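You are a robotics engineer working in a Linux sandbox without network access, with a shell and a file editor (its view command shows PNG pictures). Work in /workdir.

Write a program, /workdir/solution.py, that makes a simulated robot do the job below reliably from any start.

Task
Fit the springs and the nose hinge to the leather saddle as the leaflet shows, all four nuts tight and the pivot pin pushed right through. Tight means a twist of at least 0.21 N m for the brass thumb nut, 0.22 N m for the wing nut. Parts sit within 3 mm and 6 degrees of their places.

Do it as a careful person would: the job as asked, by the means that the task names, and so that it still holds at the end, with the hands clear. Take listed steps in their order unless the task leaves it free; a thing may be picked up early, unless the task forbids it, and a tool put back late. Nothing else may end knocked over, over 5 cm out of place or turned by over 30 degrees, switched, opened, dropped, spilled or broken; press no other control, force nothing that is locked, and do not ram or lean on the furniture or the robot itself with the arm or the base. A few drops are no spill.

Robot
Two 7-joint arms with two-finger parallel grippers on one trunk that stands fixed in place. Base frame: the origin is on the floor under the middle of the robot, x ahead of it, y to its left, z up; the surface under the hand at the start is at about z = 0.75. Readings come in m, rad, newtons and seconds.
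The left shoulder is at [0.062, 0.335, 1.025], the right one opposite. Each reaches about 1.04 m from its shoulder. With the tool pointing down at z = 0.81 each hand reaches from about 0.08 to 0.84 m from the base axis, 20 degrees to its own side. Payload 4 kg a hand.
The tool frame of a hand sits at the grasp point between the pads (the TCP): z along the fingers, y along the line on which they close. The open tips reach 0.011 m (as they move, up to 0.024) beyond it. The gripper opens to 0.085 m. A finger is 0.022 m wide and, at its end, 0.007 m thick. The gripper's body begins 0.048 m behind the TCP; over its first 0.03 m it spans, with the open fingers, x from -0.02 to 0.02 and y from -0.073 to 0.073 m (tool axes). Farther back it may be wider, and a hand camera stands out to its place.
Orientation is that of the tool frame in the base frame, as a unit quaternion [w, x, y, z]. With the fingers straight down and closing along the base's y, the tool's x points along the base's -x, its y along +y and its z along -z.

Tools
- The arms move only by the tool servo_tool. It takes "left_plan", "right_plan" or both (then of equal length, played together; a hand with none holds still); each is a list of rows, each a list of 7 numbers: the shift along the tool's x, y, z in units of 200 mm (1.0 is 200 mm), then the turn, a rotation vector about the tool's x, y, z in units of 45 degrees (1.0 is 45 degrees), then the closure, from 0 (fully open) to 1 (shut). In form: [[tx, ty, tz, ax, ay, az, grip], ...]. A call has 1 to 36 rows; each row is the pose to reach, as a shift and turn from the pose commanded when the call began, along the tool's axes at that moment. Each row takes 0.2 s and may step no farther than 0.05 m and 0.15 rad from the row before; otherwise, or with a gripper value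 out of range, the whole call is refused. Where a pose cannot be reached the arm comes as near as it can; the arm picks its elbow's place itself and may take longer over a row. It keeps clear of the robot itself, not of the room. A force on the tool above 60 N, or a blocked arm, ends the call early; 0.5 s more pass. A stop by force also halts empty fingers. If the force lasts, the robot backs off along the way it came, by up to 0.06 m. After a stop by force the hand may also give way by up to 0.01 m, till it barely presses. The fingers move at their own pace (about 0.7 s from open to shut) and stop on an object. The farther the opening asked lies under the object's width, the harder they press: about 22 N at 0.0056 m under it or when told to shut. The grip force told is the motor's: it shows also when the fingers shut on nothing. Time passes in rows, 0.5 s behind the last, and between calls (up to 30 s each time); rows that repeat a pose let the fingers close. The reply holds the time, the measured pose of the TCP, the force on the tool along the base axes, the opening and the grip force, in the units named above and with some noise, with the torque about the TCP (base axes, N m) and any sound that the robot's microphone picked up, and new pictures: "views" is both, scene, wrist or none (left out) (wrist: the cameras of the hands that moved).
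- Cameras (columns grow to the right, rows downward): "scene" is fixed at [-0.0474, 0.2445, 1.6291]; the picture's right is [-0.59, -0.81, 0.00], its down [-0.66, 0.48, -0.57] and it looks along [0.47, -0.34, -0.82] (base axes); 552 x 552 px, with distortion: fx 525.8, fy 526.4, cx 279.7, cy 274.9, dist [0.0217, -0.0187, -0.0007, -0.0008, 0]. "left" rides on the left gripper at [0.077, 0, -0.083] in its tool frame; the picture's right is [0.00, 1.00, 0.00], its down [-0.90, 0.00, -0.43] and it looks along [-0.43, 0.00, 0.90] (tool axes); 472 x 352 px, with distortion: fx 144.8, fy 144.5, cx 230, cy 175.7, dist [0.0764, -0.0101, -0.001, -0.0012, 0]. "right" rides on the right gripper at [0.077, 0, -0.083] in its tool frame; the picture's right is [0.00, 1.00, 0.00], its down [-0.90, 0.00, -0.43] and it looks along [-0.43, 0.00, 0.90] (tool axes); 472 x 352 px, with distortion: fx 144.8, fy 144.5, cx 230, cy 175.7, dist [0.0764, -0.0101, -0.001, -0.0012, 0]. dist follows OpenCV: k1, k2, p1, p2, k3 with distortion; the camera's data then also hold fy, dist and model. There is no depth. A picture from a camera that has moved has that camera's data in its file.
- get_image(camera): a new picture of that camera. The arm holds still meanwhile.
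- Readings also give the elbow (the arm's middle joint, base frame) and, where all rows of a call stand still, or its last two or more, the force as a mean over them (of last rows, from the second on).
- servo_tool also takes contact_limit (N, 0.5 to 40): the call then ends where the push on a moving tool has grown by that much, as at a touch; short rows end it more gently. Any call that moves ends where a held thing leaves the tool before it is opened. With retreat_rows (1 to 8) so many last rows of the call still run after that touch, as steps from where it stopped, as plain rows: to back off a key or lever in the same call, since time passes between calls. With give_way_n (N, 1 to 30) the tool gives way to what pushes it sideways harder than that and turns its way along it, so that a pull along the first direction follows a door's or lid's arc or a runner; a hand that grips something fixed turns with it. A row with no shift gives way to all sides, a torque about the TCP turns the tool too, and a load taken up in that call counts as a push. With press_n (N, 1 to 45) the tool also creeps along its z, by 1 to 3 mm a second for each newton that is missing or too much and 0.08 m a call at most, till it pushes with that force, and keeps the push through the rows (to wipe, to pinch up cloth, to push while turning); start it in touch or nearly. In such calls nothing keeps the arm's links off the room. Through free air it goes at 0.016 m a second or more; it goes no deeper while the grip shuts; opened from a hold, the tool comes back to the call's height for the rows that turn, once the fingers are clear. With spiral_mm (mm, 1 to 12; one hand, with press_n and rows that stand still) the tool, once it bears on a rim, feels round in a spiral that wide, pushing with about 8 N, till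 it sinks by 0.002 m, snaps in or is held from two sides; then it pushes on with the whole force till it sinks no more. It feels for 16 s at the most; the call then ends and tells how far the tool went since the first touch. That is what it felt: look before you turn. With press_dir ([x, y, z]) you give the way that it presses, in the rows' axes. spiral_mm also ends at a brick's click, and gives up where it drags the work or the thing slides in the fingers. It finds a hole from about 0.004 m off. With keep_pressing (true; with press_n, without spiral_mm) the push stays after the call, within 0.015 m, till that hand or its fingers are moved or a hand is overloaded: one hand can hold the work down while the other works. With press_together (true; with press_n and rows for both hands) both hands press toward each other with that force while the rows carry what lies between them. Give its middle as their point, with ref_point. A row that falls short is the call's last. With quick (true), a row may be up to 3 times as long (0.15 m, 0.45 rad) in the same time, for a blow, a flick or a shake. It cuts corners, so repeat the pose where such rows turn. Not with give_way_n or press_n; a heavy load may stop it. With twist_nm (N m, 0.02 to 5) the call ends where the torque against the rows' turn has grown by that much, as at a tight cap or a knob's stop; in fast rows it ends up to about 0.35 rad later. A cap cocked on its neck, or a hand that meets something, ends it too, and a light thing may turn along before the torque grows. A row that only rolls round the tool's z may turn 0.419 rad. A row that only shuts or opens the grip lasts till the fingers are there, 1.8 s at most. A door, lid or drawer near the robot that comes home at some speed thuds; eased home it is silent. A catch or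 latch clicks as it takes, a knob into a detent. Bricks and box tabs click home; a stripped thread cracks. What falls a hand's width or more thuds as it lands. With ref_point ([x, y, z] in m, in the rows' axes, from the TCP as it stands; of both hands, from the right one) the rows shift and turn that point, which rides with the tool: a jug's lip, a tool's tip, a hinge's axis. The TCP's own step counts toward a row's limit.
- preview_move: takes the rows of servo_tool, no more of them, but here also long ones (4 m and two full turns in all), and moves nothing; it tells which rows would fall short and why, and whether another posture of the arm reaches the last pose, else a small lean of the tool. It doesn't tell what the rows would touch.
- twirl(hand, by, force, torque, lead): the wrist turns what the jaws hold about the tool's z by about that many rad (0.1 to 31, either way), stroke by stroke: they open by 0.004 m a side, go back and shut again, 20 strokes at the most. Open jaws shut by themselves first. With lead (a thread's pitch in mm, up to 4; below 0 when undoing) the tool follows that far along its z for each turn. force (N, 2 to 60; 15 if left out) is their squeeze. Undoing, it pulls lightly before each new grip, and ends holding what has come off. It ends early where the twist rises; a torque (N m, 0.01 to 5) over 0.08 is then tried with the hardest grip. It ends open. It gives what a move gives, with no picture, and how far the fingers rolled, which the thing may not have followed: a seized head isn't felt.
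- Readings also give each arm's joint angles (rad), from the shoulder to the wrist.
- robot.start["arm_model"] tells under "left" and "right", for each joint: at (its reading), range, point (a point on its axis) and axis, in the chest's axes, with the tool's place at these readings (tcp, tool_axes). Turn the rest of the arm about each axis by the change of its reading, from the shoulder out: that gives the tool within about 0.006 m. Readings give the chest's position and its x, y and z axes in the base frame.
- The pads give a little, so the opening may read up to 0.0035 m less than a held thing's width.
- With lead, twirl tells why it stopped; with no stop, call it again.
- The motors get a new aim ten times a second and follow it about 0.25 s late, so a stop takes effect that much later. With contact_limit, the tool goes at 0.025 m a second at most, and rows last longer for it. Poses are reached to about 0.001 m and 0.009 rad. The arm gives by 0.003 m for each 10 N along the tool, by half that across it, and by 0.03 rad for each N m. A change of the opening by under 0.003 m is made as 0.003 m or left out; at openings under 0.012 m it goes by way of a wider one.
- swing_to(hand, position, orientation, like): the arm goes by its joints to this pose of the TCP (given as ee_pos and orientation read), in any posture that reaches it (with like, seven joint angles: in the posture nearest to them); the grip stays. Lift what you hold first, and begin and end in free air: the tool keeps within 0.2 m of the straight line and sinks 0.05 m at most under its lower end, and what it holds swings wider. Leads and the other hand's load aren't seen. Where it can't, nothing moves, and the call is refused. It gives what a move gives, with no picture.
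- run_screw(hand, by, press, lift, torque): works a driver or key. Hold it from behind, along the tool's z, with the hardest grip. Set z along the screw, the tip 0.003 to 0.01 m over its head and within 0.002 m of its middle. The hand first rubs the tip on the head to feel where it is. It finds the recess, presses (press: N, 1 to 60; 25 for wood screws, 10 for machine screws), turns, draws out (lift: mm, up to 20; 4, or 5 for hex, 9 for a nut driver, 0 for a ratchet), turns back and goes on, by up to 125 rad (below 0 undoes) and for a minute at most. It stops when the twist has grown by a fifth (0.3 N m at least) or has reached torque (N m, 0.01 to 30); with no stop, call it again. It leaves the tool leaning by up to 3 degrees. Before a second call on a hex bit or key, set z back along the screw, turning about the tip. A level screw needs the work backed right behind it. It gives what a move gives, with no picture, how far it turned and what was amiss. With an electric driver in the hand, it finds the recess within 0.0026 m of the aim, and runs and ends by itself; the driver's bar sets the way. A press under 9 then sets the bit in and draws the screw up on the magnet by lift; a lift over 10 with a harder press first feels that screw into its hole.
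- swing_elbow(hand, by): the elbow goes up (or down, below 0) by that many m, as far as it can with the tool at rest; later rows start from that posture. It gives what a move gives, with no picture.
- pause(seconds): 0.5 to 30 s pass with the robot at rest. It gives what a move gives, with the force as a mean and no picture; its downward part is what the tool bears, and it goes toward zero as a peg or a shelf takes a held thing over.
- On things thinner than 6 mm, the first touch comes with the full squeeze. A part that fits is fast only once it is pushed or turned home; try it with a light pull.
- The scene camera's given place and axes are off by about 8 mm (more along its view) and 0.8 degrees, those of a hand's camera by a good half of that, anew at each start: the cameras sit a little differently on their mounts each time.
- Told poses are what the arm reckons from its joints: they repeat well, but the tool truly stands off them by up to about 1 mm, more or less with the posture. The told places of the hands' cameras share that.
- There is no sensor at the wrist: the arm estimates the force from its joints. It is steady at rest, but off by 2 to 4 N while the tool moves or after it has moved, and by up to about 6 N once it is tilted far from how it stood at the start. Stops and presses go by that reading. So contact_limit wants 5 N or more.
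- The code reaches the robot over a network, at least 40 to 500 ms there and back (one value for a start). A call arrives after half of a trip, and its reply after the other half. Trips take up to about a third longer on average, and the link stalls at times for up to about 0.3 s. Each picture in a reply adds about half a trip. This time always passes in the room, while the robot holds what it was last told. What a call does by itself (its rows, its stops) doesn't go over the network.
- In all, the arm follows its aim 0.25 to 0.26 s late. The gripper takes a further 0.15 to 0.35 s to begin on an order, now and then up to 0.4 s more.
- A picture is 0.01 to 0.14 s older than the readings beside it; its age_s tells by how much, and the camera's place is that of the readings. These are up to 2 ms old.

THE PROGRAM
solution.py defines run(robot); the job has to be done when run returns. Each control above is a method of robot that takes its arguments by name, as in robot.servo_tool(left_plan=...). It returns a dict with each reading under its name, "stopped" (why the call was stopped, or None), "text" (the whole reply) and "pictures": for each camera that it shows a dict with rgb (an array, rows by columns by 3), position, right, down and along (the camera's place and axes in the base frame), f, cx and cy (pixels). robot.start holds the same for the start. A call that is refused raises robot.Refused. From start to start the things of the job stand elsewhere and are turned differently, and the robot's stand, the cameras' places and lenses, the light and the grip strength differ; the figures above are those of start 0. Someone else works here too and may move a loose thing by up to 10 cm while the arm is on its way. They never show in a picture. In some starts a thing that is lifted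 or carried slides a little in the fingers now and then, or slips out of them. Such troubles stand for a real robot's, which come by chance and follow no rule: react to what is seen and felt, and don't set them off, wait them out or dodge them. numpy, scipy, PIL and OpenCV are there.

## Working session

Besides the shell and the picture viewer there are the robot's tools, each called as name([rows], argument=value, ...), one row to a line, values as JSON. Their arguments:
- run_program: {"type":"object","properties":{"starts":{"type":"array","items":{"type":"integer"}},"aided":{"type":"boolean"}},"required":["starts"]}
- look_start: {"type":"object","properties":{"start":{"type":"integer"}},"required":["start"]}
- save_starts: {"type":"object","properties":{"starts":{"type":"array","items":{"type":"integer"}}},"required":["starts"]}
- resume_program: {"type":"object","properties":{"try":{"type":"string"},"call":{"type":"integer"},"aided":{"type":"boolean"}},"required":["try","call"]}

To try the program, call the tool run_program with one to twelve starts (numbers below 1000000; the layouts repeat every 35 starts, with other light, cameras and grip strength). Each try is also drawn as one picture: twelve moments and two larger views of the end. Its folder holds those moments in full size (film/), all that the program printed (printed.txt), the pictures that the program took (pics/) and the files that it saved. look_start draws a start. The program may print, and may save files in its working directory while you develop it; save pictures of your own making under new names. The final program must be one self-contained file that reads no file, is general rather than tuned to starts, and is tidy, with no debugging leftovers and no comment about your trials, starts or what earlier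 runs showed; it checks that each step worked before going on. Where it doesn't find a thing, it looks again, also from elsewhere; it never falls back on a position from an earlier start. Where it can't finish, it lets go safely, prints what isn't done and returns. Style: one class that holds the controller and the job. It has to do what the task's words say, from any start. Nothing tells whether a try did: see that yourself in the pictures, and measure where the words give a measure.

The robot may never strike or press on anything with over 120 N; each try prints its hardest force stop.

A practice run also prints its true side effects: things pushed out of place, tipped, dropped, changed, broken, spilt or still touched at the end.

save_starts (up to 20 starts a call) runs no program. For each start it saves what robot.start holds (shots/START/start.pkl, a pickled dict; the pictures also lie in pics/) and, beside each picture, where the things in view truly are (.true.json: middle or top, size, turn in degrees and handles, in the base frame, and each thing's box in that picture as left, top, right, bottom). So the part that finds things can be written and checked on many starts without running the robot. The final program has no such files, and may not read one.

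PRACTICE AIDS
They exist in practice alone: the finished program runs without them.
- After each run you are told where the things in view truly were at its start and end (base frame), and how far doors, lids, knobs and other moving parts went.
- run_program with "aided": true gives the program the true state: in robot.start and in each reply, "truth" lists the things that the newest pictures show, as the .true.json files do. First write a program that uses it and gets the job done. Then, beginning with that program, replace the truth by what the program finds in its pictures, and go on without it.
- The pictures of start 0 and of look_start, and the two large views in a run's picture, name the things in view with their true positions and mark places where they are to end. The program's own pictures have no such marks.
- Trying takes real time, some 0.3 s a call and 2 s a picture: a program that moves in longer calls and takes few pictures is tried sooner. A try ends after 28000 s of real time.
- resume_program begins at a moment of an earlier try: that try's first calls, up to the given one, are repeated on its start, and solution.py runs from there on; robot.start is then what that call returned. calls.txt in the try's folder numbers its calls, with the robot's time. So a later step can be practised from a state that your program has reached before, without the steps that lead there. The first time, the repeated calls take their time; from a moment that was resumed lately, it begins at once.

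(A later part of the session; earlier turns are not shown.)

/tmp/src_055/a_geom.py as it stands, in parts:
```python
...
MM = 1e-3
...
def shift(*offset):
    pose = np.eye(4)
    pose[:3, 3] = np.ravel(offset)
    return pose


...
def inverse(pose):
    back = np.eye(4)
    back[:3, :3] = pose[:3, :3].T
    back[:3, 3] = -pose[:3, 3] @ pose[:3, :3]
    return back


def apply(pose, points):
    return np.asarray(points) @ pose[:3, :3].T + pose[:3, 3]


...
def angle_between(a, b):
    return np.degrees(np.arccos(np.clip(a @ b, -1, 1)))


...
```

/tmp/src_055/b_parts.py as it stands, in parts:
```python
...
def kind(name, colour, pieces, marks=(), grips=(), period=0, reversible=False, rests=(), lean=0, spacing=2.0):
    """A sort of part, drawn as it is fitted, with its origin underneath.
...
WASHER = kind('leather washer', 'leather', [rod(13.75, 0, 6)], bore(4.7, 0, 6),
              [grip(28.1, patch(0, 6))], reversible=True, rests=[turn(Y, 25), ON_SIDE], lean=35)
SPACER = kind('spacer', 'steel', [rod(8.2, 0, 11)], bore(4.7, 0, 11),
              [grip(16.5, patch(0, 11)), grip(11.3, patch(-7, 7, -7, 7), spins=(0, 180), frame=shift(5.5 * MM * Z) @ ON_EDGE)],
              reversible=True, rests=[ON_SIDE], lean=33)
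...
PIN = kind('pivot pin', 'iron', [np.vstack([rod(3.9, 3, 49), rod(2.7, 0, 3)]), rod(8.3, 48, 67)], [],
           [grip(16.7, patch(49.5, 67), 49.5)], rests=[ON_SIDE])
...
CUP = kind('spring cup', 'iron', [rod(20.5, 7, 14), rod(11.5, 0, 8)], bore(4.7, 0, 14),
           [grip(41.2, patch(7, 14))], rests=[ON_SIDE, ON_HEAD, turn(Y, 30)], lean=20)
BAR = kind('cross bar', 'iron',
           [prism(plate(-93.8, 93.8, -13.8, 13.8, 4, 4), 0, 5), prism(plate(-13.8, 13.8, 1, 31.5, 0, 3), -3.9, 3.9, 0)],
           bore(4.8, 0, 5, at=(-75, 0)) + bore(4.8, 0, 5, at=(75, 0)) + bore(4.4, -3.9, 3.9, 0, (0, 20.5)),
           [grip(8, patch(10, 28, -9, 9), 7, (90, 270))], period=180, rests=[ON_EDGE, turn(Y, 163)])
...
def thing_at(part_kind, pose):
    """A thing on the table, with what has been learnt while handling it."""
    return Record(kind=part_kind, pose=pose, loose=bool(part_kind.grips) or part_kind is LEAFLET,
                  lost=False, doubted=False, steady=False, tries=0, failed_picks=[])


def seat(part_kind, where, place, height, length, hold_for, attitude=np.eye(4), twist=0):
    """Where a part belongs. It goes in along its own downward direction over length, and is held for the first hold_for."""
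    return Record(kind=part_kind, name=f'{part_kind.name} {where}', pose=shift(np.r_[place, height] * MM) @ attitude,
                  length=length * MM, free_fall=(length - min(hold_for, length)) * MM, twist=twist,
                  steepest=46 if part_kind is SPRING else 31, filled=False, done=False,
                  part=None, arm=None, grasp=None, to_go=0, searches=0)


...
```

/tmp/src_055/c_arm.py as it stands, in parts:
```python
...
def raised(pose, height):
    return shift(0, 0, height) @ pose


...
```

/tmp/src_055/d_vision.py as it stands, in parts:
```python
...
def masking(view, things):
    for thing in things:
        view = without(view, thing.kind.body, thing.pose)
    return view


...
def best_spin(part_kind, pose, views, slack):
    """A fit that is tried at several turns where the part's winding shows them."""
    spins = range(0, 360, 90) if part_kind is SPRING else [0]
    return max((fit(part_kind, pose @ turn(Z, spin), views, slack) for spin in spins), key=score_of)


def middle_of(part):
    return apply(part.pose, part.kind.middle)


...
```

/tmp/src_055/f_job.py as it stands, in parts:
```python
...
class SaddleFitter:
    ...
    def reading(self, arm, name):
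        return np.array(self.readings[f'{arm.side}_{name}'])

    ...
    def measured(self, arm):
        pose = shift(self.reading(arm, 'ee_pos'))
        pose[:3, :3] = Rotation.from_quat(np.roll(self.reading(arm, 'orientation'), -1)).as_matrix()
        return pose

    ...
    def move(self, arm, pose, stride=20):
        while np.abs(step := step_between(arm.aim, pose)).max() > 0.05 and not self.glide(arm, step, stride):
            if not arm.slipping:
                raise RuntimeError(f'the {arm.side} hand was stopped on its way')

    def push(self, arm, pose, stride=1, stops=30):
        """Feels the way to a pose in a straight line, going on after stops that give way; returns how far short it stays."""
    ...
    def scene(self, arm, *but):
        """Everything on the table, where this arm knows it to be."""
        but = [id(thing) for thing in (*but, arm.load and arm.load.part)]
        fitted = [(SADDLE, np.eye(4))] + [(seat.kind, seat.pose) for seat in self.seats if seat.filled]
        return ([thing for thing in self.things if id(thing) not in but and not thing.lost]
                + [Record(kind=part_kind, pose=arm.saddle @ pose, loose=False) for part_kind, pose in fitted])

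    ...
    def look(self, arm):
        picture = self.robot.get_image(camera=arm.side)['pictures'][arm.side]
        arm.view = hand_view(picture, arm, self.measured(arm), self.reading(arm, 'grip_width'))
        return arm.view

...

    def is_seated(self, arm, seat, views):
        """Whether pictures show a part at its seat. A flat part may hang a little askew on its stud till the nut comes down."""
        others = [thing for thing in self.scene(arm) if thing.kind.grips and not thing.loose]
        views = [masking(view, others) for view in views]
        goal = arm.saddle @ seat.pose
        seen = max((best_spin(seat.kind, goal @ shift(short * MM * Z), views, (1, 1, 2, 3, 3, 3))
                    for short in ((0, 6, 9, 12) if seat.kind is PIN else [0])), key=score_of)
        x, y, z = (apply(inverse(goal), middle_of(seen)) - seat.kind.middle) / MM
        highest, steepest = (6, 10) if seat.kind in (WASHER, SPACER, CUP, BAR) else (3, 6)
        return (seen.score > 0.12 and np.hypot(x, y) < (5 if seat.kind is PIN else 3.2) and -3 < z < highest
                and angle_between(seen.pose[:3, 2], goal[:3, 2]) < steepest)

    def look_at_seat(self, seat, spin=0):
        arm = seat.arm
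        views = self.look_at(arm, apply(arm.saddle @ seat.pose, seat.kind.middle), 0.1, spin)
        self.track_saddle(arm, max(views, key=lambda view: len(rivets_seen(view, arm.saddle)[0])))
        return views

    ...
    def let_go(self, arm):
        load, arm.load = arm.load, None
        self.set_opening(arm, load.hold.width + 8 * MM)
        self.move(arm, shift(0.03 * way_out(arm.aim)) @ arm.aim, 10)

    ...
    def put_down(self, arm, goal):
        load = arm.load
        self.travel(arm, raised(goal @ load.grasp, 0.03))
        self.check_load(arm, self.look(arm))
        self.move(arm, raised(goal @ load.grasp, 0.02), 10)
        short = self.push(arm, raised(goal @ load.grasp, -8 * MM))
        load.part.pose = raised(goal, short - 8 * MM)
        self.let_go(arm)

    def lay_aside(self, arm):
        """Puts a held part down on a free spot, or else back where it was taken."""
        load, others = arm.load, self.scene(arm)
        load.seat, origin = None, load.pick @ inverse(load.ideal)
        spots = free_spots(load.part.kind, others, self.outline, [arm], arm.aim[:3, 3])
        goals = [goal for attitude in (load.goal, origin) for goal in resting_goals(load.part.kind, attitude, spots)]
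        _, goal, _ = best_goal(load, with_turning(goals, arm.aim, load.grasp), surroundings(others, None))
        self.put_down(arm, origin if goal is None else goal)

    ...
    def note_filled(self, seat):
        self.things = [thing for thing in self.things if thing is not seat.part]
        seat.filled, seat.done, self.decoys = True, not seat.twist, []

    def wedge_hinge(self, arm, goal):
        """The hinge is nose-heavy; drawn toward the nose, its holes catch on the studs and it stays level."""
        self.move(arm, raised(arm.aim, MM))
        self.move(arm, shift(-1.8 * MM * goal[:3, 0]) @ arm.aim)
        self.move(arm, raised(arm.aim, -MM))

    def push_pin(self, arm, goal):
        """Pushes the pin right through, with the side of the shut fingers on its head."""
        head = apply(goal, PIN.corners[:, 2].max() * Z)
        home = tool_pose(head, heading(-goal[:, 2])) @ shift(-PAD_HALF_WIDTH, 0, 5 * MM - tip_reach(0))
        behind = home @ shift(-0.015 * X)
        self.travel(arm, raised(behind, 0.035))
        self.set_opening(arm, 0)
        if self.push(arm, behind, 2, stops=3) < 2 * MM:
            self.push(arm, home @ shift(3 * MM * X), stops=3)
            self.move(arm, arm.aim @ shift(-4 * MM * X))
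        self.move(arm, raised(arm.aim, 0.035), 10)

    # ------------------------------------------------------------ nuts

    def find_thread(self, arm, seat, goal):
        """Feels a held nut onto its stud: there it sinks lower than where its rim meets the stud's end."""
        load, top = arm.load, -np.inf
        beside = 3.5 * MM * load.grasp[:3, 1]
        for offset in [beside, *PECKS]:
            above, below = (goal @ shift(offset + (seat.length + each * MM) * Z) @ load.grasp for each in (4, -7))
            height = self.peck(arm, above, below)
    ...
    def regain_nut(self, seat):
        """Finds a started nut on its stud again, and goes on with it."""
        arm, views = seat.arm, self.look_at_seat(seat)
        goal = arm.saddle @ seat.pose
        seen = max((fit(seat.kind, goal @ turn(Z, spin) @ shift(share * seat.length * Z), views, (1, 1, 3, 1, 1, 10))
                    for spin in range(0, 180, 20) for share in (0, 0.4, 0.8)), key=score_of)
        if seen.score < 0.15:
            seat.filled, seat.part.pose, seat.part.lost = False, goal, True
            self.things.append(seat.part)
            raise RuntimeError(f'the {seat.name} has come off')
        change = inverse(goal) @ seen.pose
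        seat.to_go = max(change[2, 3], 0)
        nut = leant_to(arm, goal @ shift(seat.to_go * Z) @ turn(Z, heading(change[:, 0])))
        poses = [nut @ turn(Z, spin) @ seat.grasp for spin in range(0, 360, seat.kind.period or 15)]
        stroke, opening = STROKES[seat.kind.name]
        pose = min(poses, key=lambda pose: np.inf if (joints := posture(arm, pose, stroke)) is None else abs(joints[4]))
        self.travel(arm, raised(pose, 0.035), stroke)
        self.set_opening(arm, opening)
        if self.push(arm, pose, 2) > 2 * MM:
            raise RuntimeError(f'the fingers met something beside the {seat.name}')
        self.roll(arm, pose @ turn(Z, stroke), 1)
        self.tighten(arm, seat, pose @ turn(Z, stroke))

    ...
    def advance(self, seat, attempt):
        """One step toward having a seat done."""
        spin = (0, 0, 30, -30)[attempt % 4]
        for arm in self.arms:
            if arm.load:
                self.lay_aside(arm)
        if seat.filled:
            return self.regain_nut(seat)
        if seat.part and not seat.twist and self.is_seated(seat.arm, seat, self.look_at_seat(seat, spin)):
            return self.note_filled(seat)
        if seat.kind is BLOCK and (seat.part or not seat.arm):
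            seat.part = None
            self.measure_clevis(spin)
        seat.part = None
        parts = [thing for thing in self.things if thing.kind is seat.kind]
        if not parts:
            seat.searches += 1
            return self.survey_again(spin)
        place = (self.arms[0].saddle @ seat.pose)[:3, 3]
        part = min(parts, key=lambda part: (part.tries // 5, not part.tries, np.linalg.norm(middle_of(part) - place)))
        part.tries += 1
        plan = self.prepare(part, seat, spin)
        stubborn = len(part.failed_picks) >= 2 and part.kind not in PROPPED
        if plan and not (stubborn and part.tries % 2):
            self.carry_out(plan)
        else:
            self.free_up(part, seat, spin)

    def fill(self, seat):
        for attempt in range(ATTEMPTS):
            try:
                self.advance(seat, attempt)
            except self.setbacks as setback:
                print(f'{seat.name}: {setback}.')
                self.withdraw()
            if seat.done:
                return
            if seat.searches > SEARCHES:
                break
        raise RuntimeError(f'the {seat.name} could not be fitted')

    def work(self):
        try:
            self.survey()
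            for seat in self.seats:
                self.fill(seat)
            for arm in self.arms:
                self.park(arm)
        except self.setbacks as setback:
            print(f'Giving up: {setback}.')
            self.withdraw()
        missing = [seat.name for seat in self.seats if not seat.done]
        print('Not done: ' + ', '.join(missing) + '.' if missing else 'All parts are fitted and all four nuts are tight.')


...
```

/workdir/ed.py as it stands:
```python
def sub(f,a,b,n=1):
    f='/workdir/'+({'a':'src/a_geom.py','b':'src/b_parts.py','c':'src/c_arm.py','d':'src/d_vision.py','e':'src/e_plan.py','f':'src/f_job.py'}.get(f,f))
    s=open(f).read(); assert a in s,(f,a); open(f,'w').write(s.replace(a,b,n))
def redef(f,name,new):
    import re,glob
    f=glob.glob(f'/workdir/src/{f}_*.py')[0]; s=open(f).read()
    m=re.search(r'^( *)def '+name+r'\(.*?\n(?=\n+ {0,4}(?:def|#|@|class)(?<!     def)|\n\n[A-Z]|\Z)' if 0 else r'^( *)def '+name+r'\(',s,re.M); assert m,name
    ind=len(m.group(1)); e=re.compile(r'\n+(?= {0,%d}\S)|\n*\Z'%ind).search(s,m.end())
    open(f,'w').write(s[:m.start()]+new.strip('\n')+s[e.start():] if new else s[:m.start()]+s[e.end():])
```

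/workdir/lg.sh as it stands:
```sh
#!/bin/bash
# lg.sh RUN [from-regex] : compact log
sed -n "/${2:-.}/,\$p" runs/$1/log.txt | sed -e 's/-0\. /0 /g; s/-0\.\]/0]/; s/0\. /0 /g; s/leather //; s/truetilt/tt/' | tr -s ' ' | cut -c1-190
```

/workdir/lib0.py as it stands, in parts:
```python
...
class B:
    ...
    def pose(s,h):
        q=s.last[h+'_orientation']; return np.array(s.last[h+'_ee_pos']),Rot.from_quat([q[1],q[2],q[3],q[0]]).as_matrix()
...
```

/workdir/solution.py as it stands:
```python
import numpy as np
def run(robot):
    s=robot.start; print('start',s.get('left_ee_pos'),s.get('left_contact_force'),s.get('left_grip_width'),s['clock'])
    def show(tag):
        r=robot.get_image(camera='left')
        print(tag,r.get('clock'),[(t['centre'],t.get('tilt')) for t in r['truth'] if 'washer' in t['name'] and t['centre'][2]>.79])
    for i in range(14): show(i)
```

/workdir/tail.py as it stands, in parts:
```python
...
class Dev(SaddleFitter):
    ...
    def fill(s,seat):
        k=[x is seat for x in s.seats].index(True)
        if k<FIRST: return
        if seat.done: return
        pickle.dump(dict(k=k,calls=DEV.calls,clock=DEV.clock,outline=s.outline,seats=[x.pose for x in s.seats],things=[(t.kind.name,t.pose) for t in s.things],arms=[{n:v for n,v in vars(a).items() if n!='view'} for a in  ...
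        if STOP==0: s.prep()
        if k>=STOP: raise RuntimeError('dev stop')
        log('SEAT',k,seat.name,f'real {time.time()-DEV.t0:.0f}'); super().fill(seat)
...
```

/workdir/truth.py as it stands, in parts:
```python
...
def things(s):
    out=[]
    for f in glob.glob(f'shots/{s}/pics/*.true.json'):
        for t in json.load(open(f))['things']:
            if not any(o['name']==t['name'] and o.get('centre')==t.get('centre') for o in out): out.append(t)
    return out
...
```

```bash
cd /workdir && cat > e1.py <<'E'
from ed import *
redef('f','is_seated','''    def is_seated(self, arm, seat, views):
        """Whether pictures show a part at its seat. A flat part may hang a little askew on its stud till the nut comes down.

        One picture has to be clearer than several; a spacer, mirroring its washer, shows only faintly.
        """
        others = [thing for thing in self.scene(arm) if thing.kind.grips and not thing.loose]
        views = [masking(view, others) for view in views]
        goal = arm.saddle @ seat.pose
        seen = max((best_spin(seat.kind, goal @ shift(short * MM * Z), views, (1, 1, 2, 3, 3, 3))
                    for short in ((0, 6, 9, 12) if seat.kind is PIN else [0])), key=score_of)
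        x, y, z = (apply(inverse(goal), middle_of(seen)) - seat.kind.middle) / MM
        least = (0.14 if seat.kind is SPACER else 0.24) * (1 if len(views) == 1 else 0.55)
        highest, steepest = (6, 10) if seat.kind in (WASHER, SPACER, CUP, BAR) else (3, 6)
        return (seen.score > least and np.hypot(x, y) < (5 if seat.kind is PIN else 3.2) and -3 < z < highest
                and angle_between(seen.pose[:3, 2], goal[:3, 2]) < steepest)
''')
sub('f','''        self.let_go(arm)
        if seat.kind is PIN:
            self.push_pin(arm, goal)
        if self.is_seated(arm, seat, [self.look(arm)]):
            self.note_filled(seat)
''','''        self.let_go(arm)
        self.confirm(seat)

    def confirm(self, seat):
        """Takes a seat for filled if a picture bears that out; the pin is first pushed home."""
        if seat.kind is PIN:
            self.push_pin(seat.arm, seat.part.pose)
        if self.is_seated(seat.arm, seat, [self.look(seat.arm)]):
            self.note_filled(seat)
''')
sub('f','''    def wedge_hinge(self''','''    def note_open(self, seat):
        seat.filled, seat.part.pose = False, seat.arm.saddle @ seat.pose
        self.things.append(seat.part)

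    def wedge_hinge(self''')
sub('f','''            seat.filled, seat.part.pose, seat.part.lost = False, goal, True
            self.things.append(seat.part)
''','''            self.note_open(seat)
            seat.part.lost = True
''')
sub('f','''        self.move(arm, raised(arm.aim, 0.035), 10)

    # ------------------------------------------------------------ nuts
''','''        self.move(arm, raised(arm.aim, 0.035), 10)

    def secure_pin(self, seat):
        """Work on the saddle can shake the pin back a little, so it gets another push."""
        self.look_at_seat(seat)
        self.note_open(seat)
        self.confirm(seat)

    # ------------------------------------------------------------ nuts
''')
sub('f','''            return self.regain_nut(seat)
''','''            return self.regain_nut(seat) if seat.twist else self.secure_pin(seat)
''')
sub('f','''    def fill(self, seat):
''','''    def fill(self, seat):
        seat.done = False
''')
sub('f','''            for seat in self.seats:
                self.fill(seat)
''','''            for seat in self.seats + [seat for seat in self.seats if seat.kind is PIN]:
                self.fill(seat)
''')
E
python e1.py && python - <<'E'
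s=open('/workdir/tail.py').read()
s=s.replace("        if seat.done: return\n        pickle.dump(","        if seat.done and not (seat.kind is PIN and s.seats[-1].done): return\n        if seat.done and not seat.part: seat.part=thing_at(PIN,seat.pose); seat.arm=s.arms[1]\n        if not seat.done: pickle.dump(")
open('/workdir/tail.py','w').write(s)
E
cat build.sh; sed -n '/def withdraw/,$p' src/f_job.py | tail -32
```

```text
#!/bin/bash
# ./build.sh -> final; ./build.sh dev [STOP]; ./build.sh dev STOP RUN SEAT -> resume state
cd /workdir; cat src/*.py > solution.py
[ "$1" = dev ] || exit 0
cat tail.py >> solution.py; echo "STOP=${2:-99}" >> solution.py
if [ -n "$3" ]; then echo "STATE='$(base64 -w0 runs/$3/state$4.pkl)'" >> solution.py
python3 -c "
import pickle; s=pickle.load(open('runs/$3/state$4.pkl','rb')); print('calls',s['calls'],'clock',s['clock'])
print([l for l in open('runs/$3/calls.txt') if str(s['clock']) in l][:4])"
else echo "STATE=None" >> solution.py; fi
            self.free_up(part, seat, spin)

    def fill(self, seat):
        seat.done = False
        for attempt in range(ATTEMPTS):
            try:
                self.advance(seat, attempt)
            except self.setbacks as setback:
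                print(f'{seat.name}: {setback}.')
                self.withdraw()
            if seat.done:
                return
            if seat.searches > SEARCHES:
                break
        raise RuntimeError(f'the {seat.name} could not be fitted')

    def work(self):
        try:
            self.survey()
            for seat in self.seats + [seat for seat in self.seats if seat.kind is PIN]:
                self.fill(seat)
            for arm in self.arms:
                self.park(arm)
        except self.setbacks as setback:
            print(f'Giving up: {setback}.')
            self.withdraw()
        missing = [seat.name for seat in self.seats if not seat.done]
        print('Not done: ' + ', '.join(missing) + '.' if missing else 'All parts are fitted and all four nuts are tight.')


def run(robot):
    SaddleFitter(robot).work()
```

```bash
cd /workdir && ./build.sh dev 3 055_start187 0 && cat >> solution.py <<'E'
_sv=Dev.survey
def _survey(s):
    _sv(s); a=s.arms[0]
    for b in s.arms: b.aim=s.measured(b); b.opening=s.reading(b,'grip_width'); b.parked=False
    w=min((t for t in s.things if t.kind is WASHER),key=lambda t:np.linalg.norm(middle_of(t)-[.441,.155,.77]))
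    s.things.append(thing_at(PEG, shift(*middle_of(w)[:2], TABLE)))
    w.pose=a.saddle@s.seats[0].pose; w.tries=1; s.seats[0].part,s.seats[0].arm=w,a
Dev.survey=_survey
E
```

```text
calls 44 clock 93.7
['43 93.7 s servo_tool\n', '172 393.7 s servo_tool\n']
```

resume_program(try="055_start187", call=70, aided=true)

```text
start 187: the program ran to its end; ended at 421 s after 124 calls; force stops 0; side effects: none; picture: runs/059_start187/film.png
truly, at the start (base frame, m): coil spring middle [0.629, 0.083, 0.768], turned 27.0 degrees; spring cup middle [0.527, 0.422, 0.757], turned 63.0 degrees; thick leather washer middle [0.44, 0.22, 0.77], turned -90.0 degrees; coil spring middle [0.716, 0.163, 0.784], turned 17.0 degrees; spring cup middle [0.719, 0.259, 0.757], turned 8.0 degrees; thick leather washer middle [0.44, 0.155, 0.77], turned -90.0 degrees; spring cross bar middle [0.493, -0.521, 0.775], turned -141.0 degrees; thick leather washer middle [0.375, 0.22, 0.77], turned -90.0 degrees; hinge spacer middle [0.664, 0.418, 0.755], turned -169.0 degrees; thick leather washer middle [0.375, 0.155, 0.77], turned -90.0 degrees; hinge spacer middle [0.308, 0.158, 0.755], turned -25.0 degrees; nose hinge middle [0.481, -0.41, 0.782], turned -93.0 degrees; pivot block middle [0.605, -0.25, 0.777], turned 34.0 degrees; pivot pin middle [0.619, -0.364, 0.78], turned -93.0 degrees; brass thumb nut middle [0.575, 0.297, 0.767], turned -90.0 degrees; brass thumb nut middle [0.507, 0.297, 0.767], turned -90.0 degrees
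truly, at the end (base frame, m): coil spring middle [0.629, 0.083, 0.768], turned 27.0 degrees; spring cup middle [0.527, 0.422, 0.757], turned 63.0 degrees; thick leather washer middle [0.44, 0.22, 0.77], turned -90.0 degrees; coil spring middle [0.716, 0.163, 0.784], turned 17.0 degrees; spring cup middle [0.719, 0.259, 0.757], turned 8.0 degrees; thick leather washer middle [0.476, -0.07, 0.799], turned -161.0 degrees; spring cross bar middle [0.493, -0.521, 0.775], turned -141.0 degrees; thick leather washer middle [0.375, 0.22, 0.77], turned -90.0 degrees; hinge spacer middle [0.664, 0.418, 0.755], turned -169.0 degrees; thick leather washer middle [0.421, -0.07, 0.799], turned -144.0 degrees; hinge spacer middle [0.477, -0.07, 0.807], turned -37.0 degrees; nose hinge middle [0.481, -0.41, 0.782], turned -93.0 degrees; pivot block middle [0.605, -0.25, 0.777], turned 34.0 degrees; pivot pin middle [0.619, -0.364, 0.78], turned -93.0 degrees; brass thumb nut middle [0.575, 0.297, 0.767], turned -90.0 degrees; brass thumb nut middle [0.507, 0.297, 0.767], turned -90.0 degrees
```

```bash
cd /workdir && ./lg.sh 059_start187 | head -70; ./build.sh dev 99 055_start196 17
```

```text
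2 0 survey 22 [array([555.7, -70.1]), array([554.8, -70 ])] real 7
2 0 SEAT 0 washer on the rear nose stud real 7
14 192 saddle [0.1 0.3 0 ]
14 192 fit is_seated 0.03 [-0.2 -0.1 -0.1 0.7 1.4 0 ] pic 5
26 214 pinpoint washer 0.19 [493. -91. 810.7] tilt 8 roll 7 err[ 15. -20 -15.3] tt 0 pic 8
26 214 !! washer on the rear nose stud: the leather washer is no longer where it was.
45 238 pinpoint washer 0.62 [497.4 -97. 799. ] tilt 0 roll -0 err[ 19.4 -26. -27. ] tt 0 pic 14
45 238 plan washer right seat tilt 0/0 cost 7 spare 14 fall 0 w28
51 257 push take short -0.3 calls 1 [0 1. 1.4]
53 261 held 27.6 42.3
57 265 inhand [-0.9 0.8 0.7 1. ] pic 16
57 265 saddle [ 0.1 -0.2 0 ]
60 279 push peck short 1.3 calls 2 [0.1 1.5 3.8]
63 281 fit is_seated 0.40 [-1.2 0.1 -0.2 0 -1. -0.1] pic 17
63 281 SEAT 1 washer on the front nose stud real 98
76 309 pinpoint washer 0.62 [375.6 155.6 769.5] tilt 0 roll -0 err[ 0.6 0.6 -0.5] tt 0 pic 20
76 309 plan washer left seat tilt 0/0 cost -17 spare 14 fall 8 w28
81 322 push take short -0.3 calls 1 [-0.7 1.9 0.5]
83 326 held 26.8 43.2
87 332 inhand [-1.2 -0.7 0.3 0.8] pic 22
87 332 saddle [ 0.5 -0.7 0 ]
90 344 push peck short -0.0 calls 2 [-0.7 0.8 0.7]
93 347 fit is_seated 0.35 [-0.1 0.5 -1.2 3.4 -0.9 0 ] pic 23
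93 347 SEAT 2 spacer on the rear nose stud real 153
104 373 pinpoint spacer 0.58 [308.4 158.6 755.5] tilt 0 roll 0 err[0.4 0.6 0.5] tt 0 pic 26
104 373 plan spacer left seat tilt 0/0 cost 1 spare 14 fall 4 w16
109 391 push take short -0.1 calls 1 [-0.7 1.5 1.2]
113 398 held 16.4 43.0
117 404 inhand None pic 28
117 404 saddle [-0.8 0.8 0 ]
120 416 push peck short 0.4 calls 2 [-2.5 2.1 0.8]
123 419 fit is_seated 0.21 [ 1.3 0.7 1.3 -0.3 3.1 0 ] pic 29
123 419 !! Giving up: dev stop.
124 421 !! Not done: spacer on the front nose stud, nose hinge on the nose studs, wing nut on the front nose stud, wing nut on the rear nose stud, pivot block in the clevis, pivot pin throug
124 421 END real 227
calls 832 clock 1864.3
['829 1864.3 s servo_tool\n']
```

```bash
cd /workdir && ./build.sh dev 99 && cp -r src /tmp/src_060; df -h /workdir | tail -1
```

```text
/dev/vda        252G  5.0G   77G   7% /
```

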